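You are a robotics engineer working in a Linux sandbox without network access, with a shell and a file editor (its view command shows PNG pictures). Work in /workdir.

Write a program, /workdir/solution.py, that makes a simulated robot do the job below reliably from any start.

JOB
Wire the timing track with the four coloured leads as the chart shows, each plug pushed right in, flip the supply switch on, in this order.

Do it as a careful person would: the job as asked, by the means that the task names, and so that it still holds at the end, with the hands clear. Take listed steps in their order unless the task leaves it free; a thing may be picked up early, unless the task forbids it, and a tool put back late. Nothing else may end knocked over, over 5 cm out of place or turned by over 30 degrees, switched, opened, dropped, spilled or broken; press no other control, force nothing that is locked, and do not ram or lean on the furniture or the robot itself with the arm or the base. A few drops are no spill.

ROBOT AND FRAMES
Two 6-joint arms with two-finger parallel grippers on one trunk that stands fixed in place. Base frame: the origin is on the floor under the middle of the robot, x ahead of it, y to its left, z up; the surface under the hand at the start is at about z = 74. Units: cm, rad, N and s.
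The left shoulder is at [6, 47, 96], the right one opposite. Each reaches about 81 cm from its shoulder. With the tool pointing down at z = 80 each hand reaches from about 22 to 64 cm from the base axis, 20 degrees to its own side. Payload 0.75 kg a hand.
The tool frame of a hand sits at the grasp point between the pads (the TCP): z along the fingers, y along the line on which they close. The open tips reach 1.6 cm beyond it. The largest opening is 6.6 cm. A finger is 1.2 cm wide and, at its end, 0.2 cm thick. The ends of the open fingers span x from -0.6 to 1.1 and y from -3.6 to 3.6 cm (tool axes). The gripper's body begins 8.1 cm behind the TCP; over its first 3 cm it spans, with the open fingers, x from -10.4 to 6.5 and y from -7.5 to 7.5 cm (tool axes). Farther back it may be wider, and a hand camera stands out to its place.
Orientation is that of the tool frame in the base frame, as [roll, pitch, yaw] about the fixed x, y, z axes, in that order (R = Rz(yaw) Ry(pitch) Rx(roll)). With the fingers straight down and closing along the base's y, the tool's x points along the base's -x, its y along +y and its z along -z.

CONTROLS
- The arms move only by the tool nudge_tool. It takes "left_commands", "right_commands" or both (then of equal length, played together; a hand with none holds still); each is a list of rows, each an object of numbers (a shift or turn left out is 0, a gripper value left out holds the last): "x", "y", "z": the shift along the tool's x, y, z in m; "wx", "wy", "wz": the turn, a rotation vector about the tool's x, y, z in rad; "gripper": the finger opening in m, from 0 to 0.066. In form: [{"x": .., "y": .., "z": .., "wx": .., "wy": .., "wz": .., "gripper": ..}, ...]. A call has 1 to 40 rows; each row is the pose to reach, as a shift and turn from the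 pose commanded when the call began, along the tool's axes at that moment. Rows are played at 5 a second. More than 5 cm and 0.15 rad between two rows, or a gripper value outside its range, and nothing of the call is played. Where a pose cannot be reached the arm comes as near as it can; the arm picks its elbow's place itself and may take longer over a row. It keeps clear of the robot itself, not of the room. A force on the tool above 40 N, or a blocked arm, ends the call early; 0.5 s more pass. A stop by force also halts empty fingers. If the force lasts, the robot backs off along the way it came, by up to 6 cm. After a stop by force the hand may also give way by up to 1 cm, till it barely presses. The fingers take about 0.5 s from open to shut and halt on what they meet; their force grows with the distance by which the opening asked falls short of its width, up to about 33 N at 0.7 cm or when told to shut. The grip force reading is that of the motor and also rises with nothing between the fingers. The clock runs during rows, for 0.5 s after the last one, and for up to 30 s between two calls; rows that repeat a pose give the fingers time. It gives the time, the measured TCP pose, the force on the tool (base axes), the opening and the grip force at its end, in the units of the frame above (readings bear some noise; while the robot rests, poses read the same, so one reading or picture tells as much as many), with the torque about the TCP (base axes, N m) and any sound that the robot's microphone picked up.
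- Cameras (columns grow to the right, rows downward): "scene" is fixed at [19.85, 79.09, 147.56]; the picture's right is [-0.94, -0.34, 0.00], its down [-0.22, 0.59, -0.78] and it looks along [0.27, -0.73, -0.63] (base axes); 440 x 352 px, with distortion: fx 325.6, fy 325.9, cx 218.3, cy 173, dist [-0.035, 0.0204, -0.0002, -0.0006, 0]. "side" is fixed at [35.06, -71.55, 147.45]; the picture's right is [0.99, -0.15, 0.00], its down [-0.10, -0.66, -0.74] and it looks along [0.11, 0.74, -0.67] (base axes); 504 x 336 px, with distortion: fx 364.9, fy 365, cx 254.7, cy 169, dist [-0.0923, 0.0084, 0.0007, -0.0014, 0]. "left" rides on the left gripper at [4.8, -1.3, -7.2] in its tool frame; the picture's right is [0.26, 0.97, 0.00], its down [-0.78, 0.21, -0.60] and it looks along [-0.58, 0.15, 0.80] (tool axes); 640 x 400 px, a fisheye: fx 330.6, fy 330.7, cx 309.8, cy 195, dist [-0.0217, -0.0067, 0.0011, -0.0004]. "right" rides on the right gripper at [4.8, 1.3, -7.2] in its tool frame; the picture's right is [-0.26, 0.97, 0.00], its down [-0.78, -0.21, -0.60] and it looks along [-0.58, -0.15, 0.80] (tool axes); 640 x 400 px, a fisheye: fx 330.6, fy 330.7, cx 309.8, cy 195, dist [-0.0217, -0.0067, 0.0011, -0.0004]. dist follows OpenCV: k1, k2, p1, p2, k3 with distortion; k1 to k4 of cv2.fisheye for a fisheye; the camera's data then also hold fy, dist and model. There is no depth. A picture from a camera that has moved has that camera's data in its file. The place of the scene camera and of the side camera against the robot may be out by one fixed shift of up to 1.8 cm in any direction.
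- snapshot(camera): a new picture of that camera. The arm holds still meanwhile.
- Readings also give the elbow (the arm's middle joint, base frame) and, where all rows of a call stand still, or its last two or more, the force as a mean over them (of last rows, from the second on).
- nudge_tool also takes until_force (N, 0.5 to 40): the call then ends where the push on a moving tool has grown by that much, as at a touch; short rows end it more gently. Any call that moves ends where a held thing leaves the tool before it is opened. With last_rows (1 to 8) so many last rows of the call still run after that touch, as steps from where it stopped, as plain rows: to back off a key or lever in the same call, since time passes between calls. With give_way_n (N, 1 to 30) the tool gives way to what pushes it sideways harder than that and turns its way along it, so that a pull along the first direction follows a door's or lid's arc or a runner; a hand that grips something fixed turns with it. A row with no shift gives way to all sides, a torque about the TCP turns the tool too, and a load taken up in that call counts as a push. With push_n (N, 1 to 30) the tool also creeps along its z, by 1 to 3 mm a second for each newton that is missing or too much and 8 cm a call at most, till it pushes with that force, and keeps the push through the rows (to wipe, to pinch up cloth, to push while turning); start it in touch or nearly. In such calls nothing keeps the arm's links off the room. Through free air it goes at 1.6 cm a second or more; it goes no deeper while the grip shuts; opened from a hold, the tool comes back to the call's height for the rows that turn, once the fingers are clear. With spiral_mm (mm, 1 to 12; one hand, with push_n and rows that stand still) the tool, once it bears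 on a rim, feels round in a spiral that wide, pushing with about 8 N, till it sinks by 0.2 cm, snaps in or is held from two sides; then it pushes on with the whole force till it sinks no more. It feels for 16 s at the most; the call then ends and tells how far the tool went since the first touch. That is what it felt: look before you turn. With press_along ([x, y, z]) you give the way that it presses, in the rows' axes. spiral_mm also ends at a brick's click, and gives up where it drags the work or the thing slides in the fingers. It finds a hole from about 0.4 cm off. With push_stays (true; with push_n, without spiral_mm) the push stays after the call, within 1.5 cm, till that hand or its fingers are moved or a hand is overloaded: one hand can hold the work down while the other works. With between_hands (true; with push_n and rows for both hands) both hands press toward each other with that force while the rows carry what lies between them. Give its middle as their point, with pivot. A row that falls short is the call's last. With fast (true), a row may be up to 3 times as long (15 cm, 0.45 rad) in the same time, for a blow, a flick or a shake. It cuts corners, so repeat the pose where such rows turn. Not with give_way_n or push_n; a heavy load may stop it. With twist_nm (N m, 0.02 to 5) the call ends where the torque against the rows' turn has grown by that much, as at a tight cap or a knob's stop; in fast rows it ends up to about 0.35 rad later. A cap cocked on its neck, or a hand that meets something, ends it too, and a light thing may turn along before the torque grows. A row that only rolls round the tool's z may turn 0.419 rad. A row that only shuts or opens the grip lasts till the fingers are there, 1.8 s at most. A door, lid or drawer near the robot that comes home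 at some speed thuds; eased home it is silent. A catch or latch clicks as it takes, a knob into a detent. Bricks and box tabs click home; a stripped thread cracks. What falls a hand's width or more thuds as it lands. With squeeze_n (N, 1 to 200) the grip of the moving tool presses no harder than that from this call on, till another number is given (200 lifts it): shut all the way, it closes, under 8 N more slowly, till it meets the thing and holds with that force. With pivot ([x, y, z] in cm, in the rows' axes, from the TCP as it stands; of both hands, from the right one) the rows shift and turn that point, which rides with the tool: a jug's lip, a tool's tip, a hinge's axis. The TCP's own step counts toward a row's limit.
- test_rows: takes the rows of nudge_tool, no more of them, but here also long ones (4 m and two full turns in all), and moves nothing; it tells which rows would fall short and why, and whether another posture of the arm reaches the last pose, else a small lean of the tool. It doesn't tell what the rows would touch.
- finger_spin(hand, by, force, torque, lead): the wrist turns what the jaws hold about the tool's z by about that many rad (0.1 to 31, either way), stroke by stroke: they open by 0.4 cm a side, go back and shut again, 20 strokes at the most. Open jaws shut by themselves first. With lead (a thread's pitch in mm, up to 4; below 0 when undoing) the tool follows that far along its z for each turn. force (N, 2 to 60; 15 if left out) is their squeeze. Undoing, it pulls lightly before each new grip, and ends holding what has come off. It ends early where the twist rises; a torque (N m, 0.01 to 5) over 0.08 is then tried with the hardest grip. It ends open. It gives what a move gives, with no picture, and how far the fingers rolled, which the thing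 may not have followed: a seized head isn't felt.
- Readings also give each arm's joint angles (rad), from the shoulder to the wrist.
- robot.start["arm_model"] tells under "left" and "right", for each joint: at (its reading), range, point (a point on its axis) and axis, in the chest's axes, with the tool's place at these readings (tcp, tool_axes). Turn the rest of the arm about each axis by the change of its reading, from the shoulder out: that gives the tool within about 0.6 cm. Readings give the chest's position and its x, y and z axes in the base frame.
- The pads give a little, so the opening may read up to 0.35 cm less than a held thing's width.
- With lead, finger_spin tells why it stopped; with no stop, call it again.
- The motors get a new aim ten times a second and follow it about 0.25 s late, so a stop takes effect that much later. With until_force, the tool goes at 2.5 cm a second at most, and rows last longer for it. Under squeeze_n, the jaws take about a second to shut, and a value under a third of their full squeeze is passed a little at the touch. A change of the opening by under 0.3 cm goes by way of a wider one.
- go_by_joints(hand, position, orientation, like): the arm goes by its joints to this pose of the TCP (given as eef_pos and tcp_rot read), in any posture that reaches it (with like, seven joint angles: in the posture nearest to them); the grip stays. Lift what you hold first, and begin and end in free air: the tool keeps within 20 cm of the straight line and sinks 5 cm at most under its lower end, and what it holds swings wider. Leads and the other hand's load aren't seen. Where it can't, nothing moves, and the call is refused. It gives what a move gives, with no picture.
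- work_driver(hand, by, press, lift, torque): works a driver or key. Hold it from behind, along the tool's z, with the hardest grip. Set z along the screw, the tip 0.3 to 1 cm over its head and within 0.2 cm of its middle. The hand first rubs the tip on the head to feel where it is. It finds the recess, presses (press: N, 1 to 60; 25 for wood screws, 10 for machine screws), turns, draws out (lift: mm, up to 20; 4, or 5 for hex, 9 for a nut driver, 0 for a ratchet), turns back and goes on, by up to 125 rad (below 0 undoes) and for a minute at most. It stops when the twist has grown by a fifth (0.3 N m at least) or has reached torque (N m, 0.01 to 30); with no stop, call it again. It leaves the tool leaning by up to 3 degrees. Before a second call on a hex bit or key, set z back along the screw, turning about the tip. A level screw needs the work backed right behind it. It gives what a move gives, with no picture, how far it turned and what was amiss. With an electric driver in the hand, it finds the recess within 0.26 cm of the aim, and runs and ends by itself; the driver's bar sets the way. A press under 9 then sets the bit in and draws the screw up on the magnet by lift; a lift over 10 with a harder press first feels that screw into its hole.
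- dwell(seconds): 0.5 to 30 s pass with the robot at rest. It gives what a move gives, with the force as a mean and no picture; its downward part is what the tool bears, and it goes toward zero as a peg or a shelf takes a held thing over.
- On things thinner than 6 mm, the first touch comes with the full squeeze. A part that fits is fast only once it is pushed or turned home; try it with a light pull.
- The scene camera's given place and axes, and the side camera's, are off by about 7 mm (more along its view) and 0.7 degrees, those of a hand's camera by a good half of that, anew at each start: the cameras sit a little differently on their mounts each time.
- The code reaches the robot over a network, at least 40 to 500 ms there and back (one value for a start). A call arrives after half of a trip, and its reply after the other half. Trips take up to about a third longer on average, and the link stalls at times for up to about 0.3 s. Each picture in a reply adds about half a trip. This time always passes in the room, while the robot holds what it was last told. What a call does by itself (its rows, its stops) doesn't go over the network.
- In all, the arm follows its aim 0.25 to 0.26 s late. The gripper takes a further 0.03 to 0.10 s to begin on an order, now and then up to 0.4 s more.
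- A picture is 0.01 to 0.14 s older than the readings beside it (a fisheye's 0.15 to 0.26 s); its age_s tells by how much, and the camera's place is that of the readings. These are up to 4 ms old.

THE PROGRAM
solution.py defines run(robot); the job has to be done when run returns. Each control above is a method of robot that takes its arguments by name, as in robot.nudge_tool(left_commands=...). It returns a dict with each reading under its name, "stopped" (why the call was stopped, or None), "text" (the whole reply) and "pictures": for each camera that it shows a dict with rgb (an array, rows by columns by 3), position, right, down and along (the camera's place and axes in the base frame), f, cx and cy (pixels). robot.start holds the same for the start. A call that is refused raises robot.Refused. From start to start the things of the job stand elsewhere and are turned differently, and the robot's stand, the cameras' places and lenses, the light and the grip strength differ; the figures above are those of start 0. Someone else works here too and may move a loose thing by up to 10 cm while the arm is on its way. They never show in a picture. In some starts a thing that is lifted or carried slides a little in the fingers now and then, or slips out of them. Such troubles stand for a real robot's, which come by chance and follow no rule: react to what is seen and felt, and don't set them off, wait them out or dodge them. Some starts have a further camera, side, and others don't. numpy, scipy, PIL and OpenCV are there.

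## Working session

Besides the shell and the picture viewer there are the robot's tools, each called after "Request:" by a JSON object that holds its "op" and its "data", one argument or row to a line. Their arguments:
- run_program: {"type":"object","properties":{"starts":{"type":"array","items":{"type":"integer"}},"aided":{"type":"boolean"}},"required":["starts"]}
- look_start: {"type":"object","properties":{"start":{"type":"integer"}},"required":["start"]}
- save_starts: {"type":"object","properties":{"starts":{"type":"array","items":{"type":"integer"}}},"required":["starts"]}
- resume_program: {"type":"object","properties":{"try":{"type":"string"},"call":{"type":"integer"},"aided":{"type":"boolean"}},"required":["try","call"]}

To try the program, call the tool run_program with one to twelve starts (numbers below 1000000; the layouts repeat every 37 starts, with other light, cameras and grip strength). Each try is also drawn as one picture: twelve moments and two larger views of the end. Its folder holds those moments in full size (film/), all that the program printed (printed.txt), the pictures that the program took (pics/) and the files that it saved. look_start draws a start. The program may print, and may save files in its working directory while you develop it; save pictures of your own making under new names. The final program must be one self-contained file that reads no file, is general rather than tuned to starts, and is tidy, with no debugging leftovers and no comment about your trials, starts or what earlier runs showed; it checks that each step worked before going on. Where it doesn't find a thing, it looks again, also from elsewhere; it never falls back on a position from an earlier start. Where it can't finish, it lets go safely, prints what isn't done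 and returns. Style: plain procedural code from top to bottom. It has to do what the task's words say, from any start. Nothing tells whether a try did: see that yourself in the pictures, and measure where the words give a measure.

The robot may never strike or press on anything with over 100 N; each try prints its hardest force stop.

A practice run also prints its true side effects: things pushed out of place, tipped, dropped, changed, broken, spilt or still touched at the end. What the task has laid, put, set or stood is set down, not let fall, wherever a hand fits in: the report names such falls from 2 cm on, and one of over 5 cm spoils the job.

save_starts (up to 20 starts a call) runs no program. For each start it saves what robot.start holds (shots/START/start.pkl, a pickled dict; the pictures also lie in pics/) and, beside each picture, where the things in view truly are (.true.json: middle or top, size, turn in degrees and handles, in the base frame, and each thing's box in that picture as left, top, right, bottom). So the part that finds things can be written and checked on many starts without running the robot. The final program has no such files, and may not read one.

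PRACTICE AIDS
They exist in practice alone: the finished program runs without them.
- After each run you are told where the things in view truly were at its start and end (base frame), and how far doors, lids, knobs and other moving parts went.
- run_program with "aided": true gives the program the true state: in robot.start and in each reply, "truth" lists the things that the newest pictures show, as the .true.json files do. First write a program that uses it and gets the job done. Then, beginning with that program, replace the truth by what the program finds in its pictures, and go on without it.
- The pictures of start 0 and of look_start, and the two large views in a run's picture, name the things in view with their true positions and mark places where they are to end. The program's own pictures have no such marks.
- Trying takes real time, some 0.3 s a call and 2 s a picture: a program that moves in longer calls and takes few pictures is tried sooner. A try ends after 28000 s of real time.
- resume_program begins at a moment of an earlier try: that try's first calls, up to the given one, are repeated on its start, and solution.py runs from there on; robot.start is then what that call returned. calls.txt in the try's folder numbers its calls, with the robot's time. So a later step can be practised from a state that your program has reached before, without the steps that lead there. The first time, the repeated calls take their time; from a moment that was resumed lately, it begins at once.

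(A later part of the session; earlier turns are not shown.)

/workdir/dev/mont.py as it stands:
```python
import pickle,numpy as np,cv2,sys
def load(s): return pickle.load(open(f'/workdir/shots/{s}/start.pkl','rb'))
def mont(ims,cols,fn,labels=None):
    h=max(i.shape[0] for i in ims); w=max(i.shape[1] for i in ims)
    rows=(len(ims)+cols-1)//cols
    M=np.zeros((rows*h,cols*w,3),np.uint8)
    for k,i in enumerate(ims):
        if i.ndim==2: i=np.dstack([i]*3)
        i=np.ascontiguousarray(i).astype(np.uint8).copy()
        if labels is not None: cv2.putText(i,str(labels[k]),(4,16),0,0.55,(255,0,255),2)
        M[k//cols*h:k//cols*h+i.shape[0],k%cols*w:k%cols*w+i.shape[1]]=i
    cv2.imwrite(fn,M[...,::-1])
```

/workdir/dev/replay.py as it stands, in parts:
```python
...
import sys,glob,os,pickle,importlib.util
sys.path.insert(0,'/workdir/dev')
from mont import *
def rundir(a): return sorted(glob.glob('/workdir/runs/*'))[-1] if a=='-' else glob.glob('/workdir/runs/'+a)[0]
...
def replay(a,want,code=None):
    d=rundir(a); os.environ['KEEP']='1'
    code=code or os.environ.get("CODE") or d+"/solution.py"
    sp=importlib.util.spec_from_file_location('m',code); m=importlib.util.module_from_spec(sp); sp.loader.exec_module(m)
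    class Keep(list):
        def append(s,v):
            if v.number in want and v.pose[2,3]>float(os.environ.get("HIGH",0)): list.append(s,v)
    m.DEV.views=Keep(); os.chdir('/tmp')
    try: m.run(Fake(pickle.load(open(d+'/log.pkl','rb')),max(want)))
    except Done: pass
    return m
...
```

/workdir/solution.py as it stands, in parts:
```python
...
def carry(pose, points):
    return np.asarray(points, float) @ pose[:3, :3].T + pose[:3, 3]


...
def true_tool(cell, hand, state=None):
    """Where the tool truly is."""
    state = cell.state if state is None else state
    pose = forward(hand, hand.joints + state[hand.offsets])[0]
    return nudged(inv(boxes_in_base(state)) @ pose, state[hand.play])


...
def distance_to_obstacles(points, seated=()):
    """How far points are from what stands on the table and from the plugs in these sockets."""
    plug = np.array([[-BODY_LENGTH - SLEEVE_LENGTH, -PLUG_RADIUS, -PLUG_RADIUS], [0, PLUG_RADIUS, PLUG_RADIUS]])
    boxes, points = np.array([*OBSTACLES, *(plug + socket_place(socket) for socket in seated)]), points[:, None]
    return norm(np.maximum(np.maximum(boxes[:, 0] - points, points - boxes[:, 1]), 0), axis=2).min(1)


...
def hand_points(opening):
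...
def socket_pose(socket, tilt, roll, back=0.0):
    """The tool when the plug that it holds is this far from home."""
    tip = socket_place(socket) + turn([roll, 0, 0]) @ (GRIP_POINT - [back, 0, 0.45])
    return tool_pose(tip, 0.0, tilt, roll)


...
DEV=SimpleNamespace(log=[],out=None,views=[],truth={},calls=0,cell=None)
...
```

Request:
{"op": "run_program", "data": {
  "starts": [296,297,300,302,305,306,309,310,312,313,323,326]
}}

```text
start 296: the program ran to its end; ended at 506 s after 342 calls; force stops 0; side effects: none; picture: runs/042_start296/film.png
truly, at the start (base frame, cm): yellow lead middle [30.1, -3.3, 74.2]; yellow plug middle [29.0, 21.9, 74.6], turned 3.0 degrees; yellow plug middle [31.3, -28.5, 74.6], turned 3.0 degrees; black lead middle [34.3, 14.4, 74.2]; black plug middle [32.6, 39.4, 74.6], turned 4.0 degrees; black plug middle [36.1, -10.6, 74.6], turned 4.0 degrees; red lead middle [48.9, 1.6, 74.2]; red plug middle [48.8, 26.9, 74.6], turned 0.0 degrees; red plug middle [49.0, -23.6, 74.6], turned 0.0 degrees; green lead middle [43.0, 11.1, 74.2]; green plug middle [39.8, 36.2, 74.6], turned 7.0 degrees; green plug middle [46.2, -13.9, 74.6], turned 7.0 degrees; supply switch middle [59.1, -13.0, 81.5], turned to -12.0 degrees (shut -12.0, open 12.0)
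truly, at the end (base frame, cm): yellow lead middle [41.8, 16.8, 75.8]; yellow plug middle [55.1, 26.5, 78.0], turned -90.0 degrees; yellow plug middle [53.6, 5.6, 78.0], turned 89.0 degrees; black lead middle [40.7, -5.9, 76.1]; black plug middle [53.5, 0.9, 78.0], turned -93.0 degrees; black plug middle [53.5, -13.0, 78.0], turned 90.0 degrees; red lead middle [46.1, -9.0, 75.8]; red plug middle [53.7, 10.4, 78.0], turned -90.0 degrees; red plug middle [55.2, -27.5, 78.0], turned 90.0 degrees; green lead middle [42.1, 26.9, 75.7]; green plug middle [55.2, 38.0, 78.0], turned -90.0 degrees; green plug middle [53.7, 15.2, 78.0], turned 90.0 degrees; supply switch middle [58.9, -13.0, 81.5], turned to 12.0 degrees (shut -12.0, open 12.0); playmat middle [58.5, -43.3, 76.0], its own corners [[51.8, -34.4, 74.5], [50.1, -51.7, 74.5], [62.9, -49.3, 74.5], [63.8, -34.4, 74.5]], 27% lying open; mat tray middle [58.5, -43.5, 75.7], turned -90.0 degrees
truly, parts that move: supply switch turns from -12 (shut) to 12 (open) degrees: -12 at the start, -12 to 12 on the way, 12 at the end

start 297: the program ran to its end; ended at 614 s after 355 calls; force stops 0; side effects: none; picture: runs/042_start297/film.png
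truly, at the start (base frame, cm): yellow lead middle [26.1, -4.7, 74.2]; yellow plug middle [27.1, 20.5, 74.6], turned -2.0 degrees; yellow plug middle [25.1, -29.9, 74.6], turned -2.0 degrees; black lead middle [31.6, 13.7, 74.2]; black plug middle [34.4, 38.6, 74.6], turned -6.0 degrees; black plug middle [28.8, -11.2, 74.6], turned -6.0 degrees; red lead middle [36.6, -4.7, 74.2]; red plug middle [36.0, 20.5, 74.6], turned 1.0 degrees; red plug middle [37.2, -29.9, 74.6], turned 1.0 degrees; green lead middle [41.6, 12.4, 74.2]; green plug middle [40.8, 37.6, 74.6], turned 2.0 degrees; green plug middle [42.4, -12.9, 74.6], turned 2.0 degrees; supply switch middle [54.1, -13.0, 81.5], turned to -12.0 degrees (shut -12.0, open 12.0)
truly, at the end (base frame, cm): yellow lead middle [37.0, 17.0, 75.9]; yellow plug middle [50.2, 26.5, 78.0], turned -90.0 degrees; yellow plug middle [48.7, 5.6, 78.0], turned 88.0 degrees; black lead middle [35.7, -6.4, 75.8]; black plug middle [48.5, 0.9, 78.1], turned -94.0 degrees; black plug middle [48.5, -13.0, 78.0], turned 91.0 degrees; red lead middle [41.1, -8.8, 75.7]; red plug middle [48.6, 10.4, 78.0], turned -91.0 degrees; red plug middle [50.2, -27.5, 78.0], turned 90.0 degrees; green lead middle [37.1, 26.5, 75.7]; green plug middle [50.1, 38.0, 78.0], turned -89.0 degrees; green plug middle [48.7, 15.2, 78.0], turned -91.0 degrees; supply switch middle [53.9, -13.0, 81.5], turned to 12.0 degrees (shut -12.0, open 12.0); playmat middle [53.5, -43.3, 76.0], its own corners [[46.8, -34.4, 74.5], [45.1, -51.7, 74.5], [57.9, -49.3, 74.5], [58.8, -34.4, 74.5]], 27% lying open; mat tray middle [53.5, -43.5, 75.7], turned -90.0 degrees
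truly, parts that move: supply switch turns from -12 (shut) to 12 (open) degrees: -12 at the start, -12 to 12 on the way, 12 at the end

start 300: the program ran to its end; ended at 665 s after 385 calls; force stops 1, the hardest at 40 N; side effects: none; picture: runs/042_start300/film.png
truly, at the start (base frame, cm): yellow lead middle [28.3, 4.9, 74.2]; yellow plug middle [30.8, 30.1, 74.6], turned -6.0 degrees; yellow plug middle [25.8, -20.2, 74.6], turned -6.0 degrees; black lead middle [34.9, 13.1, 74.2]; black plug middle [35.8, 38.1, 74.6], turned -2.0 degrees; black plug middle [33.9, -11.9, 74.6], turned -2.0 degrees; red lead middle [44.5, 11.1, 74.2]; red plug middle [48.4, 36.0, 74.6], turned -9.0 degrees; red plug middle [40.6, -13.9, 74.6], turned -9.0 degrees; green lead middle [49.2, 13.5, 74.2]; green plug middle [53.1, 38.4, 74.6], turned -9.0 degrees; green plug middle [45.3, -11.5, 74.6], turned -9.0 degrees; supply switch middle [59.1, -8.0, 81.5], turned to -12.0 degrees (shut -12.0, open 12.0)
truly, at the end (base frame, cm): yellow lead middle [41.9, 21.8, 75.8]; yellow plug middle [55.2, 31.5, 78.0], turned -90.0 degrees; yellow plug middle [53.7, 10.6, 78.0], turned 89.0 degrees; black lead middle [40.6, -1.3, 75.8]; black plug middle [53.5, 5.8, 77.9], turned -88.0 degrees; black plug middle [53.5, -8.0, 78.0], turned 90.0 degrees; red lead middle [46.2, -3.9, 75.7]; red plug middle [53.7, 15.4, 78.0], turned -90.0 degrees; red plug middle [55.2, -22.5, 78.0], turned 90.0 degrees; green lead middle [42.1, 32.2, 75.8]; green plug middle [55.2, 43.0, 78.0], turned -91.0 degrees; green plug middle [53.7, 20.2, 78.0], turned 90.0 degrees; supply switch middle [58.9, -8.0, 81.5], turned to 12.0 degrees (shut -12.0, open 12.0);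 playmat middle [58.5, -38.3, 76.0], its own corners [[51.8, -29.4, 74.5], [50.1, -46.7, 74.5], [62.9, -44.3, 74.5], [63.8, -29.4, 74.5]], 27% lying open; mat tray middle [58.5, -38.5, 75.7], turned -90.0 degrees
truly, parts that move: supply switch turns from -12 (shut) to 12 (open) degrees: -12 at the start, -12 to 12 on the way, 12 at the end

start 302: the program ran to its end; ended at 684 s after 447 calls; force stops 0; side effects: none; picture: runs/042_start302/film.png
truly, at the start (base frame, cm): yellow lead middle [30.7, -14.8, 74.2]; yellow plug middle [27.0, 10.2, 74.6], turned 8.0 degrees; yellow plug middle [34.4, -39.8, 74.6], turned 8.0 degrees; black lead middle [34.6, 5.1, 74.2]; black plug middle [33.7, 30.1, 74.6], turned 2.0 degrees; black plug middle [35.5, -19.9, 74.6], turned 2.0 degrees; red lead middle [40.2, -3.6, 74.2]; red plug middle [44.9, 21.2, 74.6], turned -11.0 degrees; red plug middle [35.5, -28.5, 74.6], turned -11.0 degrees; green lead middle [47.2, -13.9, 74.2]; green plug middle [46.4, 11.4, 74.6], turned -2.0 degrees; green plug middle [49.7, -39.0, 74.6], turned 7.0 degrees; supply switch middle [54.1, -23.0, 81.5], turned to -12.0 degrees (shut -12.0, open 12.0)
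truly, at the end (base frame, cm): yellow lead middle [36.9, 6.5, 75.8]; yellow plug middle [50.2, 16.5, 78.0], turned -90.0 degrees; yellow plug middle [48.7, -4.4, 78.0], turned 92.0 degrees; black lead middle [35.7, -15.1, 76.0]; black plug middle [48.5, -9.1, 78.0], turned -93.0 degrees; black plug middle [48.5, -23.0, 78.0], turned 87.0 degrees; red lead middle [41.1, -18.9, 75.7]; red plug middle [48.7, 0.3, 78.0], turned -88.0 degrees; red plug middle [50.2, -37.5, 78.0], turned 90.0 degrees; green lead middle [37.3, 15.9, 75.7]; green plug middle [50.2, 28.0, 78.0], turned -89.0 degrees; green plug middle [48.7, 5.2, 78.0], turned -94.0 degrees; supply switch middle [53.9, -23.0, 81.5], turned to 12.0 degrees (shut -12.0, open 12.0); playmat middle [53.5, -53.3, 76.0], its own corners [[46.8, -44.4, 74.5], [45.1, -61.7, 74.5], [57.9, -59.3, 74.5], [58.8, -44.4, 74.5]], 27% lying open; mat tray middle [53.5, -53.5, 75.7], turned -90.0 degrees
truly, parts that move: supply switch turns from -12 (shut) to 12 (open) degrees: -12 at the start, -12 to 12 on the way, 12 at the end

start 305: the program ran to its end; ended at 553 s after 355 calls; force stops 0; side effects: none; picture: runs/042_start305/film.png
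truly, at the start (base frame, cm): yellow lead middle [29.2, -0.2, 74.2]; yellow plug middle [27.9, 25.1, 74.6], turned 3.0 degrees; yellow plug middle [30.6, -25.4, 74.6], turned 3.0 degrees; black lead middle [32.2, 11.5, 74.2]; black plug middle [28.2, 36.2, 74.6], turned 9.0 degrees; black plug middle [36.2, -13.2, 74.6], turned 9.0 degrees; red lead middle [41.3, -1.1, 74.2]; red plug middle [39.9, 24.1, 74.6], turned 3.0 degrees; red plug middle [42.6, -26.3, 74.6], turned 3.0 degrees; green lead middle [51.3, 12.1, 74.2]; green plug middle [54.0, 37.2, 74.6], turned -6.0 degrees; green plug middle [48.6, -13.0, 74.6], turned -6.0 degrees; supply switch middle [59.1, -13.0, 81.5], turned to -12.0 degrees (shut -12.0, open 12.0)
truly, at the end (base frame, cm): yellow lead middle [42.6, 19.0, 75.9]; yellow plug middle [55.2, 26.5, 78.0], turned -90.0 degrees; yellow plug middle [53.7, 5.7, 78.0], turned 88.0 degrees; black lead middle [40.7, -6.2, 76.0]; black plug middle [53.5, 0.9, 78.0], turned -93.0 degrees; black plug middle [53.5, -13.0, 78.0], turned 88.0 degrees; red lead middle [46.2, -8.9, 75.8]; red plug middle [53.7, 10.4, 78.0], turned -90.0 degrees; red plug middle [55.2, -27.5, 78.0], turned 90.0 degrees; green lead middle [42.2, 25.2, 75.8]; green plug middle [55.1, 38.0, 78.0], turned 87.0 degrees; green plug middle [53.7, 15.2, 78.0], turned 90.0 degrees; supply switch middle [58.9, -13.0, 81.5], turned to 12.0 degrees (shut -12.0, open 12.0); playmat middle [58.5, -43.3, 76.0], its own corners [[51.8, -34.4, 74.5], [50.1, -51.7, 74.5], [62.9, -49.3, 74.5], [63.8, -34.4, 74.5]], 27% lying open; mat tray middle [58.5, -43.5, 75.7], turned -90.0 degrees
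truly, parts that move: supply switch turns from -12 (shut) to 12 (open) degrees: -12 at the start, -12 to 12 on the way, 12 at the end

start 306: the program ran to its end; ended at 555 s after 367 calls; force stops 0; side effects: none; picture: runs/042_start306/film.png
truly, at the start (base frame, cm): yellow lead middle [29.0, 4.7, 74.2]; yellow plug middle [28.6, 29.9, 74.6], turned 1.0 degrees; yellow plug middle [29.5, -20.6, 74.6], turned 1.0 degrees; black lead middle [36.4, 14.5, 74.3]; black plug middle [30.9, 38.9, 74.6], turned 11.0 degrees; black plug middle [41.1, -10.1, 74.6], turned 12.0 degrees; red lead middle [36.8, 2.9, 74.2]; red plug middle [39.7, 28.0, 74.6], turned -6.0 degrees; red plug middle [33.9, -22.2, 74.6], turned -7.0 degrees; green lead middle [49.2, 13.0, 74.2]; green plug middle [53.0, 38.0, 74.6], turned -9.0 degrees; green plug middle [45.4, -12.0, 74.6], turned -9.0 degrees; supply switch middle [59.1, -13.0, 81.5], turned to -12.0 degrees (shut -12.0, open 12.0)
truly, at the end (base frame, cm): yellow lead middle [41.9, 16.8, 75.8]; yellow plug middle [55.2, 26.5, 78.0], turned -90.0 degrees; yellow plug middle [53.7, 5.6, 78.0], turned 89.0 degrees; black lead middle [40.6, -6.2, 76.1]; black plug middle [53.5, 0.9, 78.1], turned -93.0 degrees; black plug middle [53.5, -13.0, 78.0], turned 87.0 degrees; red lead middle [46.1, -8.9, 75.8]; red plug middle [53.7, 10.4, 78.0], turned -90.0 degrees; red plug middle [55.2, -27.5, 78.0], turned 90.0 degrees; green lead middle [42.1, 27.0, 75.8]; green plug middle [55.2, 38.0, 78.0], turned -90.0 degrees; green plug middle [53.7, 15.2, 78.0], turned 89.0 degrees; supply switch middle [58.9, -13.0, 81.5], turned to 12.0 degrees (shut -12.0, open 12.0); playmat middle [58.5,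 -43.3, 76.0], its own corners [[51.8, -34.4, 74.5], [50.1, -51.7, 74.5], [62.9, -49.3, 74.5], [63.8, -34.4, 74.5]], 27% lying open; mat tray middle [58.5, -43.5, 75.7], turned -90.0 degrees
truly, parts that move: supply switch turns from -12 (shut) to 12 (open) degrees: -12 at the start, -12 to 12 on the way, 12 at the end

start 309: the program ran to its end; ended at 570 s after 335 calls; force stops 0; side effects: none; picture: runs/042_start309/film.png
truly, at the start (base frame, cm): yellow lead middle [27.9, 8.7, 74.2]; yellow plug middle [28.7, 33.9, 74.6], turned -2.0 degrees; yellow plug middle [27.1, -16.6, 74.6], turned -2.0 degrees; black lead middle [34.9, 12.7, 74.2]; black plug middle [38.9, 37.4, 74.6], turned -9.0 degrees; black plug middle [30.9, -12.0, 74.6], turned -9.0 degrees; red lead middle [36.5, -8.4, 74.2]; red plug middle [38.9, 16.7, 74.6], turned -5.0 degrees; red plug middle [34.1, -33.6, 74.6], turned -5.0 degrees; green lead middle [48.1, 12.5, 74.2]; green plug middle [45.2, 37.6, 74.6], turned 6.0 degrees; green plug middle [50.9, -12.6, 74.6], turned 6.0 degrees; supply switch middle [59.1, -13.0, 81.5], turned to -12.0 degrees (shut -12.0, open 12.0)
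truly, at the end (base frame, cm): yellow lead middle [41.9, 16.8, 75.8]; yellow plug middle [55.2, 26.5, 78.0], turned -90.0 degrees; yellow plug middle [53.7, 5.7, 78.0], turned 90.0 degrees; black lead middle [40.6, -6.2, 76.0]; black plug middle [53.5, 0.9, 78.0], turned -92.0 degrees; black plug middle [53.5, -13.0, 78.0], turned 87.0 degrees; red lead middle [46.1, -8.9, 75.7]; red plug middle [53.6, 10.4, 78.0], turned -90.0 degrees; red plug middle [55.2, -27.5, 78.0], turned 90.0 degrees; green lead middle [42.2, 26.1, 75.8]; green plug middle [55.1, 38.0, 78.0], turned -90.0 degrees; green plug middle [53.7, 15.2, 78.0], turned 90.0 degrees; supply switch middle [59.0, -13.0, 81.5], turned to 12.0 degrees (shut -12.0, open 12.0); playmat middle [58.5, -43.3, 76.0], its own corners [[51.8, -34.4, 74.5], [50.2, -51.7, 74.5], [62.9, -49.3, 74.5], [63.9, -34.4, 74.5]], 27% lying open; mat tray middle [58.5, -43.5, 75.7], turned -90.0 degrees
truly, parts that move: supply switch turns from -12 (shut) to 12 (open) degrees: -12 at the start, -12 to 12 on the way, 12 at the end

start 310: the program ran to its end; ended at 613 s after 396 calls; force stops 2, the hardest at 49 N; side effects: none; picture: runs/042_start310/film.png
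truly, at the start (base frame, cm): yellow lead middle [29.3, 1.5, 74.2]; yellow plug middle [28.7, 26.7, 74.6], turned 2.0 degrees; yellow plug middle [30.0, -23.8, 74.6], turned 2.0 degrees; black lead middle [35.0, 13.6, 74.2]; black plug middle [34.2, 38.6, 74.6], turned 2.0 degrees; black plug middle [35.8, -11.4, 74.6], turned 2.0 degrees; red lead middle [44.7, 3.7, 74.2]; red plug middle [50.1, 28.3, 74.6], turned -12.0 degrees; red plug middle [39.3, -21.0, 74.6], turned -12.0 degrees; green lead middle [46.2, 13.8, 74.3]; green plug middle [41.4, 38.5, 74.6], turned 11.0 degrees; green plug middle [51.2, -11.0, 74.6], turned 11.0 degrees; supply switch middle [59.1, -8.0, 81.5], turned to -12.0 degrees (shut -12.0, open 12.0)
truly, at the end (base frame, cm): yellow lead middle [41.9, 21.9, 75.8]; yellow plug middle [55.2, 31.5, 78.0], turned -90.0 degrees; yellow plug middle [53.7, 10.6, 78.0], turned 88.0 degrees; black lead middle [40.7, -1.0, 76.0]; black plug middle [53.5, 5.8, 78.1], turned -94.0 degrees; black plug middle [53.5, -8.0, 78.0], turned 86.0 degrees; red lead middle [46.1, -3.8, 75.8]; red plug middle [53.7, 15.4, 78.0], turned -91.0 degrees; red plug middle [55.2, -22.5, 78.0], turned 90.0 degrees; green lead middle [42.1, 31.9, 75.8]; green plug middle [55.2, 43.0, 78.0], turned -89.0 degrees; green plug middle [53.7, 20.2, 78.0], turned 89.0 degrees; supply switch middle [58.9, -8.0, 81.5], turned to 12.0 degrees (shut -12.0, open 12.0); playmat middle [58.5, -38.3, 76.0], its own corners [[51.8, -29.4, 74.5], [50.1, -46.7, 74.5], [62.9, -44.3, 74.5], [63.8, -29.4, 74.5]], 27% lying open; mat tray middle [58.5, -38.5, 75.7], turned -90.0 degrees
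truly, parts that move: supply switch turns from -12 (shut) to 12 (open) degrees: -12 at the start, -12 to 12 on the way, 12 at the end

start 312: the program ran to its end; ended at 715 s after 480 calls; force stops 0; side effects: none; picture: runs/042_start312/film.png
truly, at the start (base frame, cm): yellow lead middle [25.1, 6.4, 74.2]; yellow plug middle [24.2, 31.6, 74.6], turned 2.0 degrees; yellow plug middle [26.1, -18.8, 74.6], turned 2.0 degrees; black lead middle [31.1, 15.1, 74.2]; black plug middle [35.4, 39.7, 74.6], turned -10.0 degrees; black plug middle [26.9, -9.6, 74.6], turned -10.0 degrees; red lead middle [38.1, -3.0, 74.2]; red plug middle [36.3, 22.2, 74.6], turned 4.0 degrees; red plug middle [39.9, -28.1, 74.6], turned 4.0 degrees; green lead middle [44.8, 14.2, 74.2]; green plug middle [47.5, 39.3, 74.6], turned -6.0 degrees; green plug middle [42.1, -10.9, 74.6], turned -6.0 degrees; supply switch middle [54.1, -13.0, 81.5], turned to -12.0 degrees (shut -12.0, open 12.0); playmat middle [53.5, -43.3, 76.0], its own corners [[46.8, -34.4, 74.5], [45.1, -51.7, 74.5], [57.9, -49.3, 74.5], [58.8, -34.4, 74.5]], 27% lying open
truly, at the end (base frame, cm): yellow lead middle [36.9, 16.7, 75.9]; yellow plug middle [50.2, 26.5, 78.0], turned -90.0 degrees; yellow plug middle [48.7, 5.6, 78.0], turned 88.0 degrees; black lead middle [37.1, -10.3, 75.7]; black plug middle [48.5, 0.7, 78.0], turned -89.0 degrees; black plug middle [48.5, -13.0, 78.0], turned 93.0 degrees; red lead middle [41.2, -8.9, 75.7]; red plug middle [48.7, 10.4, 78.0], turned -90.0 degrees; red plug middle [50.2, -27.5, 78.0], turned 91.0 degrees; green lead middle [37.2, 26.2, 75.7]; green plug middle [50.2, 38.0, 78.0], turned -89.0 degrees; green plug middle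 [48.7, 15.2, 78.0], turned 90.0 degrees; supply switch middle [53.9, -13.0, 81.5], turned to 12.0 degrees (shut -12.0, open 12.0); playmat middle [53.5, -43.3, 76.0], its own corners [[46.8, -34.4, 74.5], [45.1, -51.7, 74.5], [57.9, -49.3, 74.5], [58.8, -34.4, 74.5]], 27% lying open; mat tray middle [53.5, -43.5, 75.7], turned -90.0 degrees
truly, parts that move: supply switch turns from -12 (shut) to 12 (open) degrees: -12 at the start, -12 to 12 on the way, 12 at the end

start 313: the program ran to its end; ended at 696 s after 436 calls; force stops 1, the hardest at 40 N; side effects: none; picture: runs/042_start313/film.png
truly, at the start (base frame, cm): yellow lead middle [29.7, -3.7, 74.2]; yellow plug middle [26.1, 21.3, 74.6], turned 8.0 degrees; yellow plug middle [33.4, -28.7, 74.6], turned 8.0 degrees; black lead middle [34.8, 6.5, 74.2]; black plug middle [34.3, 31.5, 74.6], turned 1.0 degrees; black plug middle [35.4, -18.5, 74.6], turned 1.0 degrees; red lead middle [50.3, 13.6, 74.3]; red plug middle [54.7, 38.3, 74.6], turned -11.0 degrees; red plug middle [46.1, -10.9, 74.6], turned 0.0 degrees; green lead middle [47.4, 8.6, 74.2]; green plug middle [42.6, 33.3, 74.6], turned 11.0 degrees; green plug middle [52.4, -16.2, 74.6], turned 10.0 degrees; supply switch middle [59.1, -13.0, 81.5], turned to -12.0 degrees (shut -12.0, open 12.0)
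truly, at the end (base frame, cm): yellow lead middle [41.9, 16.7, 75.8]; yellow plug middle [55.1, 26.5, 78.0], turned -90.0 degrees; yellow plug middle [53.7, 5.6, 78.0], turned 89.0 degrees; black lead middle [40.7, -5.6, 75.9]; black plug middle [53.5, 0.9, 78.0], turned -93.0 degrees; black plug middle [53.5, -13.1, 78.0], turned 93.0 degrees; red lead middle [46.2, -9.0, 75.7]; red plug middle [53.7, 10.4, 78.0], turned -89.0 degrees; red plug middle [55.2, -27.5, 78.0], turned 90.0 degrees; green lead middle [42.1, 26.8, 75.7]; green plug middle [55.2, 38.0, 78.0], turned -90.0 degrees; green plug middle [53.7, 15.2, 78.0], turned 89.0 degrees; supply switch middle [58.9, -13.0, 81.5], turned to 12.0 degrees (shut -12.0, open 12.0); playmat middle [58.5, -43.3, 76.0], its own corners [[51.8, -34.4, 74.5], [50.1, -51.7, 74.5], [62.9, -49.3, 74.5], [63.8, -34.4, 74.5]], 27% lying open; mat tray middle [58.5, -43.5, 75.7], turned -90.0 degrees
truly, parts that move: supply switch turns from -12 (shut) to 12 (open) degrees: -12 at the start, -12 to 12 on the way, 12 at the end

start 323: the program ran to its end; ended at 735 s after 418 calls; force stops 0; side effects: none; picture: runs/042_start323/film.png
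truly, at the start (base frame, cm): yellow lead middle [23.1, 11.1, 74.2]; yellow plug middle [23.9, 36.3, 74.6], turned -2.0 degrees; yellow plug middle [22.3, -14.1, 74.6], turned -2.0 degrees; black lead middle [37.9, 13.1, 74.2]; black plug middle [32.3, 37.0, 74.6], turned 7.0 degrees; black plug middle [41.3, -10.9, 74.6], turned -3.0 degrees; red lead middle [39.5, -6.0, 74.3]; red plug middle [44.4, 18.6, 74.6], turned -29.0 degrees; red plug middle [39.8, -31.3, 74.6], turned 3.0 degrees; green lead middle [47.8, 4.2, 74.2]; green plug middle [49.9, 29.4, 74.6], turned -5.0 degrees; green plug middle [45.9, -20.9, 74.6], turned -5.0 degrees; supply switch middle [54.1, -13.0, 81.5], turned to -12.0 degrees (shut -12.0, open 12.0); playmat middle [53.5, -43.3, 76.0], its own corners [[46.8, -34.4, 74.5], [45.1, -51.7, 74.5], [57.9, -49.3, 74.5], [58.8, -34.4, 74.5]], 27% lying open; mat tray middle [53.5, -43.5, 75.7], turned -90.0 degrees
truly, at the end (base frame, cm): yellow lead middle [36.9, 17.0, 75.9]; yellow plug middle [50.2, 26.5, 78.0], turned -90.0 degrees; yellow plug middle [48.7, 5.6, 78.0], turned 91.0 degrees; black lead middle [37.4, -5.2, 75.8]; black plug middle [48.5, 0.9, 78.0], turned -94.0 degrees; black plug middle [48.5, -13.0, 78.0], turned 89.0 degrees; red lead middle [40.6, -8.7, 75.9]; red plug middle [48.7, 10.4, 78.0], turned -88.0 degrees; red plug middle [50.2, -27.5, 78.0], turned 90.0 degrees; green lead middle [37.2, 26.3, 75.8]; green plug middle [50.2, 38.0, 78.0], turned -90.0 degrees; green plug middle [48.7, 15.2, 78.0], turned -91.0 degrees; supply switch middle [53.9, -13.0, 81.5], turned to 12.0 degrees (shut -12.0, open 12.0); playmat middle [53.5, -43.3, 76.0], its own corners [[46.8, -34.4, 74.5], [45.1, -51.7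, 74.5], [57.9, -49.3, 74.5], [58.8, -34.4, 74.5]], 27% lying open; mat tray middle [53.5, -43.5, 75.7], turned -90.0 degrees
truly, parts that move: supply switch turns from -12 (shut) to 12 (open) degrees: -12 at the start, -12 to 12 on the way, 12 at the end

start 326: the program ran to its end; ended at 625 s after 436 calls; force stops 0; side effects: none; picture: runs/042_start326/film.png
truly, at the start (base frame, cm): yellow lead middle [23.2, 8.9, 74.2]; yellow plug middle [22.8, 34.2, 74.6], turned 1.0 degrees; yellow plug middle [23.7, -16.3, 74.6], turned 1.0 degrees; black lead middle [32.7, 12.9, 74.2]; black plug middle [34.7, 37.9, 74.6], turned -5.0 degrees; black plug middle [30.7, -12.0, 74.6], turned -5.0 degrees; red lead middle [39.1, -4.8, 74.2]; red plug middle [34.3, 19.7, 74.6], turned 4.0 degrees; red plug middle [44.8, -29.3, 74.6], turned 8.0 degrees; green lead middle [38.6, -5.1, 74.3]; green plug middle [38.3, 20.1, 74.6], turned 3.0 degrees; green plug middle [39.3, -30.4, 74.6], turned 1.0 degrees; supply switch middle [54.1, -13.0, 81.5], turned to -12.0 degrees (shut -12.0, open 12.0)
truly, at the end (base frame, cm): yellow lead middle [36.8, 16.9, 75.8]; yellow plug middle [50.1, 26.5, 78.0], turned -90.0 degrees; yellow plug middle [48.7, 5.7, 78.0], turned -91.0 degrees; black lead middle [35.9, -6.9, 76.2]; black plug middle [48.5, 0.9, 78.1], turned -91.0 degrees; black plug middle [48.4, -13.0, 78.0], turned 89.0 degrees; red lead middle [41.2, -9.0, 75.7]; red plug middle [48.7, 10.4, 78.0], turned -89.0 degrees; red plug middle [50.3, -27.5, 78.0], turned 90.0 degrees; green lead middle [37.1, 26.4, 75.8]; green plug middle [50.2, 38.0, 78.0], turned -89.0 degrees; green plug middle [48.7, 15.2, 78.0], turned 89.0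 degrees; supply switch middle [54.0, -13.0, 81.5], turned to 12.0 degrees (shut -12.0, open 12.0); playmat middle [53.5, -43.3, 76.0], its own corners [[46.8, -34.4, 74.5], [45.2, -51.7, 74.5], [57.9, -49.3, 74.5], [58.9, -34.4, 74.5]], 27% lying open; mat tray middle [53.5, -43.5, 75.7], turned -90.0 degrees
truly, parts that move: supply switch turns from -12 (shut) to 12 (open) degrees: -12 at the start, -12 to 12 on the way, 12 at the end
```

```bash
cd /workdir; cp -r src dev/src_v042; dev/ss 042 | cut -c1-330; cat runs/042_*/printed.txt | cut -c1-200; grep -h "passed its limit" runs/042_*/trace.txt | sed -E 's/ +/ /g' | cut -c1-150
```

```text
== 042_start296 26:FINISH.r 56:START.l 86:2.l 120:DC OUT.r 151:1/pull.l 173:1.l 206:DC IN.l 237:SPLIT.l 271:3/pull.l 293:3.l 342 END real 863 cpu 38 sim 506.10
== 042_start297 22:START.l 55:FINISH.r 85:1.l 116:2/pull.l 138:2.l 169:DC OUT.r 199:DC IN/pull.l 221:DC IN.l 253:SPLIT.l 284:3/pull.l 306:3.l 355 END real 909 cpu 37 sim 613.90
== 042_start300 22:START.l 57:FINISH.r 90:1/pull.l 116:1.l 147:2/pull.l 170:2.l 202:DC OUT.r 233:DC IN/pull.l 256:DC IN.l 
    272 RESULT DC IN left [-0.39 -0.09 0.03] [0.14 -0.04 -0.01] [0.14 -0.03 -0.01] False
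 295:SPLIT.l 326:3.l (354:40N) 385 END real 955 cpu 39 sim 665.00
== 042_start302 26:START.l 60:FINISH.r 91:1.r 126:2/pull.r 147:2.r 179:DC OUT/pull.r 200:DC IN.l 
    219 RESULT DC IN left [-0.16 -0.14 -0.02] [0.59 -0.2 -0.12] [1.42 -0.38 -0.65] True
 234:DC OUT/pull.r 257:DC OUT.r 287:SPLIT/pull.r 309:SPLIT/lay.r 333:SPLIT.l 364:3/pull.l 390:3.r 447 END real 1056 cpu 46 sim 683.50
== 042_start305 22:START.l 53:FINISH.r 88:1.l 123:2.l 159:DC OUT.r 192:DC IN/pull.l 214:DC IN.l 249:SPLIT.l 284:3/pull.l 306:3.l 355 END real 845 cpu 36 sim 553.40
== 042_start306 22:START.l 55:FINISH.r 86:1.l 118:2/pull.r 139:2/pull.r 163:2.l 193:DC OUT.r 223:DC IN.l 258:SPLIT.l 291:3/pull.l 315:3.l 367 END real 882 cpu 35 sim 555.20
== 042_start309 22:START.l 55:FINISH.r 86:1.l 118:2/pull.l 139:2.l 171:DC OUT.r 203:DC IN/pull.l 224:DC IN.l 257:SPLIT.l 288:3.l 335 END real 869 cpu 35 sim 569.80
== 042_start310 24:START.l (41:40N) 
    42 RESULT START left [-0.2 -0.02 -0.1] [0.52 0.05 -0.08] [0.16 0.07 0.09] False
 (51:40N) 66:FINISH.r 101:1/pull.l 125:1.l 159:2/pull.l 183:2.l 215:DC OUT.r 251:DC IN.l 288:SPLIT.l 321:3/pull.l 345:3.l 396 END real 923 cpu 38 sim 612.60
== 042_start312 24:START.l 61:FINISH.r 98:1.l 138:2/pull.l 164:2.l 199:DC OUT/pull.l 225:DC OUT.r 269:DC IN/pull.l 295:SPLIT.l 
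    313 RESULT SPLIT left [-0.14 0.03 -0.06] [0.81 0.07 -0.05] [1.65 0. -0.29] True
 331:DC IN/pull.r 358:DC IN/pull.r 384:DC IN.r 
    401 RESULT DC IN right [-0.34 0.01 -0.05] [0.5 -0.05 -0.12] [1.13 0.08 -0.28] True
 426:3.l 480 END real 1078 cpu 47 sim 715.30
== 042_start313 24:FINISH.r 59:START.l 92:2/pull.r 118:2.l 152:1/pull.l 176:1/pull.l 202:1.l 235:DC OUT/pull.r 259:DC OUT.r 292:DC IN.l (317:40N) 334:SPLIT.l 365:3/pull.l 387:3.l 436 END real 997 cpu 42 sim 695.50
== 042_start323 22:START/pull.l 
    25 SETBACK the lead doesn't lie as it did
 36:FINISH.r 67:START/pull.l 89:START.l 122:1/pull.l 143:1.l 174:2/pull.r 196:DC OUT.r 228:2.l 261:DC IN/pull.l 283:SPLIT.l 317:DC IN/pull.l 339:DC IN.l 370:3.l 418 END real 1008 cpu 43 sim 734.40
== 042_start326 24:FINISH.r 57:START.l 89:2/pull.l 114:2.l 147:1/pull.l 170:DC OUT.r 202:SPLIT.l 238:1.l 
    248 ['heard: pop']
 293:DC OUT.r 328:DC IN/pull.l 354:DC IN.l 389:3.l 436 END real 1001 cpu 48 sim 625.20
354 mv l 3 tip [-0.21 51. 3.61] yaw -0 err [0.31 0.08 0.12] F [-0. -1. 4.] w 1.07 {'push_n': 12, 'spiral_mm': 1} stopped in row 3 (left hand): the for
 41 mv l 3 tip [-1.5 51.04 3.87] yaw -0 err [ 0.42 -0.1 0.3 ] F [-6. 1. 4.] w 1.05 {'push_n': 12, 'spiral_mm': 1} stopped in row 3 (left hand): the fo
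 51 mv l 3 tip [-0.16 51.05 3.91] yaw -0 err [ 1.76 -0.07 0.38] F [-4. 0. 4.] w 1.05 {'push_n': 12, 'spiral_mm': 1} stopped in row 3 (left hand): the 
317 mv l 3 tip [-1.95 13.62 3.57] yaw 4 err [ 0.25 -0. -0.09] F [ 8. -6. 2.] w 1.11 {'push_n': 12, 'spiral_mm': 1} stopped in row 3 (left hand): the f
```

```bash
cd /workdir; grep -H "passed its limit" runs/0{24,31,34,39,40,42}_*/trace.txt | grep -v SETBACK | sed -E 's/ +/ /g; s/runs.//; s/.trace.txt//; s/stopped.*//' | cut -c1-130; cat > dev/t31.py <<'E'
import sys
sys.path.insert(0,'/workdir/dev')
from replay import *
a,last=sys.argv[1],int(sys.argv[2]); d=rundir(a)
code=open(d+'/solution.py').read()+'''
_press=press
def st(cell,hand):
    T=true_tool(cell,hand); P=hand_points(1.1); D=distance_to_obstacles(carry(T,P))
    return 'tilt %.2f room %.2f at %s %s'%(np.arcsin(T[0,2]),D.min(),P[D.argmin()].round(1),carry(T,P[D.argmin()]).round(1))
def press(cell,hand,way,rows,**k):
    a=st(cell,hand); t=_press(cell,hand,way,rows,**k); r=DEV.log[-1][2]
    print(DEV.calls,a[:19],'->',st(cell,hand),r[hand.name+'_wrist_torque'],r[hand.name+'_mean force'],'STOP' if 'limit' in str(r['stopped']) else ''); return t
'''
open('/tmp/c31.py','w').write(code); replay(a,{last},'/tmp/c31.py')
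E
python3 dev/t31.py 042_start310 55; python3 dev/t31.py 039_start291 45;  python3 dev/t31.py 042_start313 400
```

```text
024_start133:164 mv r 3 tip [-2.05 23.73 3.42] yaw -7 err [ 1.45 0.16 -0.23] F [6. 6. 3.] w 1.08 {'push_n': 11, 'spiral_mm': 1} 
024_start133:171 mv r 3 tip [-2.11 23.81 3.3 ] yaw -4 err [ 1.37 0.24 -0.25] F [8. 9. 2.] w 1.07 {'push_n': 11, 'spiral_mm': 1} 
024_start133:178 mv r 3 tip [-2.12 23.77 3.24] yaw -2 err [ 1.31 0.17 -0.25] F [-2. -4. 1.] w 1.07 {'push_n': 11, 'spiral_mm': 1} 
024_start133:218 mv r 3 tip [-1.93 23.8 3.33] yaw -7 err [ 1.46 0.22 -0.31] F [6. 6. 2.] w 1.10 {'push_n': 11, 'spiral_mm': 1} 
024_start133:225 mv r 3 tip [-1.96 23.78 3.3 ] yaw -4 err [ 1.39 0.18 -0.27] F [-4. -6. 2.] w 1.10 {'push_n': 11, 'spiral_mm': 1} 
024_start133:232 mv r 3 tip [-1.98 23.84 3.13] yaw -3 err [ 1.29 0.18 -0.37] F [-4. -6. 1.] w 1.10 {'push_n': 11, 'spiral_mm': 1} 
024_start133:421 mv r 3 tip [-1.8 18.75 3.49] yaw -5 err [ 1.69 0.07 -0.12] F [-1. -1. 3.] w 1.12 {'push_n': 11, 'spiral_mm': 1} 
024_start134: 75 mv r 3 tip [-1.46 23.49 3.5 ] yaw -3 err [ 1.92 0.05 -0.17] F [7. 8. 2.] w 1.08 {'push_n': 11, 'spiral_mm': 1} 
034_start232:324 mv l 13 tip [-20.7 23.43 5.29] yaw -101 err [ 3.99 -3.61 4.62] F [-1. 4. 2.] w 0.72 
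034_start232:354 mv l 3 tip [-1.89 13.6 3.58] yaw 6 err [ 0.44 -0.29 0.17] F [-9. 9. 3.] w 1.10 {'push_n': 12, 'spiral_mm': 1} 
039_start291: 40 mv l 3 tip [-0.32 51.03 3.66] yaw -1 err [ 1.77 -0.02 0.04] F [-5. 1. 4.] w 1.10 {'push_n': 12, 'spiral_mm': 1} 
040_start307:199 mv l 3 tip [-1.55 13.83 3.8 ] yaw 6 err [ 1.72 -0.49 -0.02] F [-7. 8. 1.] w 1.08 {'push_n': 16, 'spiral_mm': 1} 
042_start300:354 mv l 3 tip [-0.21 51. 3.61] yaw -0 err [0.31 0.08 0.12] F [-0. -1. 4.] w 1.07 {'push_n': 12, 'spiral_mm': 1} 
042_start310: 41 mv l 3 tip [-1.5 51.04 3.87] yaw -0 err [ 0.42 -0.1 0.3 ] F [-6. 1. 4.] w 1.05 {'push_n': 12, 'spiral_mm': 1} 
042_start310: 51 mv l 3 tip [-0.16 51.05 3.91] yaw -0 err [ 1.76 -0.07 0.38] F [-4. 0. 4.] w 1.05 {'push_n': 12, 'spiral_mm': 1} 
042_start313:317 mv l 3 tip [-1.95 13.62 3.57] yaw 4 err [ 0.25 -0. -0.09] F [ 8. -6. 2.] w 1.11 {'push_n': 12, 'spiral_mm': 1} 
40 tilt 0.25 room 0.64 -> tilt 0.24 room 0.56 at [-11.5   0.  -10. ] [ 7.8 51.2 17.7] [0.01, -1.37, 0.23] [-15.37, -0.13, 3.07] 
41 tilt 0.24 room 0.56 -> tilt 0.21 room 0.57 at [-11.5   0.  -10. ] [ 7.8 51.2 17.7] [-0.11, -1.94, 0.12] [-16.59, -0.43, 4.59] STOP
50 tilt 0.28 room 1.17 -> tilt 0.25 room 0.60 at [-10.2   0.  -10. ] [ 6.5 51.  17.5] [0.09, -0.44, 0.05] [-11.85, -0.09, 0.93] 
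51 tilt 0.25 room 0.60 -> tilt 0.22 room 0.41 at [-10.2   0.  -10. ] [ 7.7 51.1 17.5] [-0.24, -0.87, -0.04] [-19.07, 0.05, 2.29] STOP
39 tilt 0.29 room 1.42 -> tilt 0.27 room 0.81 at [-11.5   0.  -10. ] [ 7.2 50.9 17.9] [-0.02, -0.09, 0.02] [-11.13, 0.97, 0.94] 
40 tilt 0.27 room 0.81 -> tilt 0.25 room 0.36 at [-10.2   0.  -10. ] [ 7.2 50.9 17.5] [0.01, -1.72, 0.08] [-18.17, 1.32, 2.33] STOP
41 tilt 0.23 room 2.38 -> tilt 0.21 room 1.27 at [-1.5 -2.1 -2.4] [  0.3 -16.6   7.8] [0.04, -0.12, -0.08] [-12.77, -3.44, 1.62] 
42 tilt 0.21 room 1.27 -> tilt 0.18 room 0.60 at [-1.5 -2.1 -2.4] [  1.  -16.6   7.9] [0.11, -0.15, -0.04] [-20.51, -4.57, 2.93] 
74 tilt 0.38 room 2.69 -> tilt 0.36 room 1.79 at [-11.5   0.  -10. ] [ 6.  51.  18.6] [-0.06, -0.05, 0.0] [-11.03, 1.26, 1.27] 
75 tilt 0.36 room 1.79 -> tilt 0.33 room 1.29 at [-1.   1.7 -1.1] [ 0.2 52.7  6.6] [0.05, 0.11, 0.03] [-17.9, 2.1, 2.3] 
134 tilt 0.37 room 3.03 -> tilt 0.36 room 2.13 at [-0.   0.7  1.6] [-2.1 24.1  3.9] [-0.04, -0.06, 0.05] [-11.96, 8.88, 1.8] 
135 tilt 0.36 room 2.13 -> tilt 0.32 room 1.02 at [-1.5  2.1 -2.4] [-1.  25.6  8.2] [-0.06, -0.17, 0.03] [-19.25, 10.17, 2.23] 
217 tilt 0.38 room 2.78 -> tilt 0.37 room 1.79 at [-0.   0.7  1.6] [-1.8 29.   3.8] [-0.02, 0.02, 0.07] [-11.1, 7.19, 2.09] 
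218 tilt 0.37 room 1.79 -> tilt 0.34 room 0.98 at [-1.5  2.1 -2.4] [-1.  30.4  8.1] [-0.14, -0.03, -0.08] [-17.88, 8.64, 2.4] 
274 tilt 0.40 room 2.59 -> tilt 0.39 room 1.82 at [-0.  -0.7  1.6] [-1.8 -0.7  3.7] [0.08, -0.08, -0.04] [-12.57, -7.97, 2.21] 
275 tilt 0.39 room 1.82 -> tilt 0.37 room 1.24 at [-0.  -0.7  1.6] [-1.2 -0.8  3.8] [0.09, -0.05, 0.04] [-18.16, -8.95, 3.92] 
308 tilt 0.31 room 2.57 -> tilt 0.29 room 1.53 at [-2.4  3.1 -5. ] [-1.4 20.   8.4] [-0.03, -0.11, 0.09] [-12.6, 8.81, 3.22] 
309 tilt 0.29 room 1.53 -> tilt 0.26 room 0.79 at [-2.   2.6 -3.7] [-0.8 18.8  7.5] [-0.1, -0.18, 0.11] [-19.42, 11.53, 4.45] 
317 tilt 0.35 room 1.51 -> tilt 0.21 room 0.31 at [-2.4  3.1 -5. ] [-0.3 19.9  8. ] [0.12, 0.05, 0.11] [-18.9, 7.53, 0.57] STOP
349 tilt 0.41 room 3.27 -> tilt 0.39 room 2.42 at [-0.   0.7  1.6] [-0.9 40.3  3.9] [-0.05, 0.0, 0.02] [-10.65, 4.0, 1.48] 
350 tilt 0.39 room 2.42 -> tilt 0.36 room 1.58 at [-0.   0.7  1.6] [-0.1 40.2  4. ] [-0.04, -0.24, 0.04] [-18.34, 4.98, 1.12] 
```

```bash
cd /workdir/dev; cat > t32.py <<'E'
import importlib.util,numpy as np
sp=importlib.util.spec_from_file_location('m','/workdir/solution.py'); m=importlib.util.module_from_spec(sp); sp.loader.exec_module(m)
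for s,side in (('START',1),('SPLIT',1),('1',1),('3',1),('DC IN',1),('DC IN',-1),('2',-1),('DC OUT',-1),('FINISH',-1)):
    for roll in (0,8,16,24):
        if roll and s in('START','FINISH') or roll>8 and s in ('SPLIT','DC OUT'): continue
        print(s,side,roll,[ '%.2f/%.2f'%tuple(m.distance_to_obstacles(m.carry(m.socket_pose(s,t,-side*np.radians(roll)),m.hand_points(o))).min() for o in (2.7,1.1)) for t in (.1,.15,.2,.25,.3,.35,.45,.57)])
E
python3 t32.py | tr -d "'"; cd ..; cat runs/0{39,40,42}_*/trace.txt | grep 'STEP.*plug_in' | sed -E 's/.*STEP (.*) plug_in (l|r)[a-z]* \[ *([0-9.]+).* (-?[0-9.]{3,4})[0-9]*$/\1 \2 \3 \4/' | sort | uniq -c | tr -s ' ' | tr '\n' ';'
```

```text
START 1 0 [0.00/0.00, 0.00/0.00, 0.00/0.00, 0.28/0.28, 0.83/0.83, 1.29/1.29, 1.31/1.31, 1.35/1.35]
SPLIT 1 0 [0.00/0.00, 0.26/0.26, 0.72/0.72, 0.94/0.94, 1.15/1.15, 1.29/1.29, 1.31/1.31, 1.35/1.35]
SPLIT 1 8 [0.00/0.00, 0.31/0.31, 0.65/0.65, 0.87/0.86, 1.09/1.08, 1.29/1.29, 1.31/1.31, 1.35/1.35]
1 1 0 [0.23/0.23, 0.43/0.43, 0.65/0.65, 0.86/0.86, 1.08/1.08, 1.29/1.29, 1.31/1.31, 1.35/1.35]
1 1 8 [0.23/0.23, 0.43/0.43, 0.65/0.65, 0.86/0.86, 1.08/1.08, 1.29/1.29, 1.31/1.31, 1.35/1.35]
1 1 16 [0.23/0.23, 0.43/0.43, 0.65/0.65, 0.86/0.86, 1.08/1.08, 1.29/1.29, 1.31/1.31, 1.35/1.35]
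1 1 24 [0.30/0.23, 0.51/0.43, 0.72/0.65, 0.94/0.86, 1.15/1.08, 1.29/1.29, 1.31/1.31, 1.35/1.35]
3 1 0 [0.23/0.23, 0.43/0.43, 0.65/0.65, 0.86/0.86, 1.08/1.08, 1.29/1.29, 1.31/1.31, 1.35/1.35]
3 1 8 [0.23/0.23, 0.43/0.43, 0.65/0.65, 0.86/0.86, 1.08/1.08, 1.29/1.29, 1.31/1.31, 1.35/1.35]
3 1 16 [0.01/0.23, 0.19/0.36, 0.47/0.59, 0.76/0.85, 1.05/1.08, 1.29/1.29, 1.31/1.31, 1.35/1.35]
3 1 24 [0.00/0.00, 0.16/0.16, 0.44/0.44, 0.72/0.72, 1.01/1.01, 1.29/1.29, 1.31/1.31, 1.35/1.35]
DC IN 1 0 [0.23/0.23, 0.43/0.43, 0.65/0.65, 0.86/0.86, 1.08/1.08, 1.29/1.29, 1.31/1.31, 1.35/1.35]
DC IN 1 8 [0.23/0.23, 0.43/0.43, 0.65/0.65, 0.86/0.86, 1.08/1.08, 1.29/1.29, 1.31/1.31, 1.35/1.35]
DC IN 1 16 [0.01/0.23, 0.19/0.36, 0.47/0.59, 0.76/0.85, 1.05/1.08, 1.29/1.29, 1.31/1.31, 1.35/1.35]
DC IN 1 24 [0.00/0.00, 0.16/0.16, 0.44/0.44, 0.72/0.72, 1.01/1.01, 1.29/1.29, 1.31/1.31, 1.35/1.35]
DC IN -1 0 [0.23/0.23, 0.43/0.43, 0.65/0.65, 0.86/0.86, 1.08/1.08, 1.29/1.29, 1.31/1.31, 1.35/1.35]
DC IN -1 8 [0.23/0.23, 0.43/0.43, 0.65/0.65, 0.86/0.86, 1.08/1.08, 1.29/1.29, 1.31/1.31, 1.35/1.35]
DC IN -1 16 [0.23/0.23, 0.43/0.43, 0.65/0.65, 0.86/0.86, 1.08/1.08, 1.29/1.29, 1.31/1.31, 1.35/1.35]
DC IN -1 24 [0.30/0.23, 0.51/0.43, 0.72/0.65, 0.94/0.86, 1.15/1.08, 1.29/1.29, 1.31/1.31, 1.35/1.35]
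2 -1 0 [0.23/0.23, 0.43/0.43, 0.65/0.65, 0.86/0.86, 1.08/1.08, 1.29/1.29, 1.31/1.31, 1.35/1.35]
2 -1 8 [0.23/0.23, 0.43/0.43, 0.65/0.65, 0.86/0.86, 1.08/1.08, 1.29/1.29, 1.31/1.31, 1.35/1.35]
2 -1 16 [0.01/0.23, 0.19/0.36, 0.47/0.59, 0.76/0.85, 1.05/1.08, 1.29/1.29, 1.31/1.31, 1.35/1.35]
2 -1 24 [0.00/0.00, 0.16/0.16, 0.44/0.44, 0.72/0.72, 1.01/1.01, 1.29/1.29, 1.31/1.31, 1.35/1.35]
DC OUT -1 0 [0.57/0.57, 0.71/0.71, 0.85/0.85, 1.00/1.00, 1.15/1.15, 1.29/1.29, 1.31/1.31, 1.35/1.35]
DC OUT -1 8 [0.33/0.42, 0.54/0.61, 0.75/0.81, 0.96/1.00, 1.15/1.15, 1.29/1.29, 1.31/1.31, 1.35/1.35]
FINISH -1 0 [0.29/0.29, 0.51/0.51, 0.72/0.72, 0.94/0.94, 1.15/1.15, 1.29/1.29, 1.31/1.31, 1.35/1.35]
 1 1 l 0.25 -0.0; 31 1 l 0.35 -0.0; 2 1 l 0.45 -0.0; 2 1 r 0.35 0.55; 1 2 l 0.25 -0.0; 2 2 l 0.25 -0.13; 25 2 l 0.35 -0.0; 1 2 l 0.35 -0.13; 3 2 r 0.35 0.27; 2 2 r 0.35 0.55; 2 2 r 0.57 0.55; 12 3 l 0.35 -0.0; 1 3 l 0.35 -0.13; 7 3 l 0.35 -0.27; 2 3 l 0.45 -0.0; 1 3 l 0.45 -0.13; 8 3 l 0.57 -0.0; 1 3 r 0.35 0.0; 2 3 r 0.35 0.13; 2 3 r 0.35 0.27; 1 DC IN l 0.35 -0.13; 17 DC IN l 0.35 -0.27; 10 DC IN l 0.35 -0.55; 1 DC IN l 0.45 -0.13; 2 DC IN l 0.57 -0.27; 2 DC IN l 0.57 -0.55; 1 DC IN r 0.35 0.0; 3 DC IN r 0.35 0.27; 34 DC OUT r 0.35 0.0; 4 DC OUT r 0.35 0.13; 1 DC OUT r 0.57 0.0; 1 FINISH r 0.25 0.0; 35 FINISH r 0.35 0.0; 4 SPLIT l 0.25 -0.0; 31 SPLIT l 0.35 -0.0; 1 SPLIT l 0.45 -0.0; 2 START l 0.25 -0.27; 34 START l 0.35 -0.0;
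```

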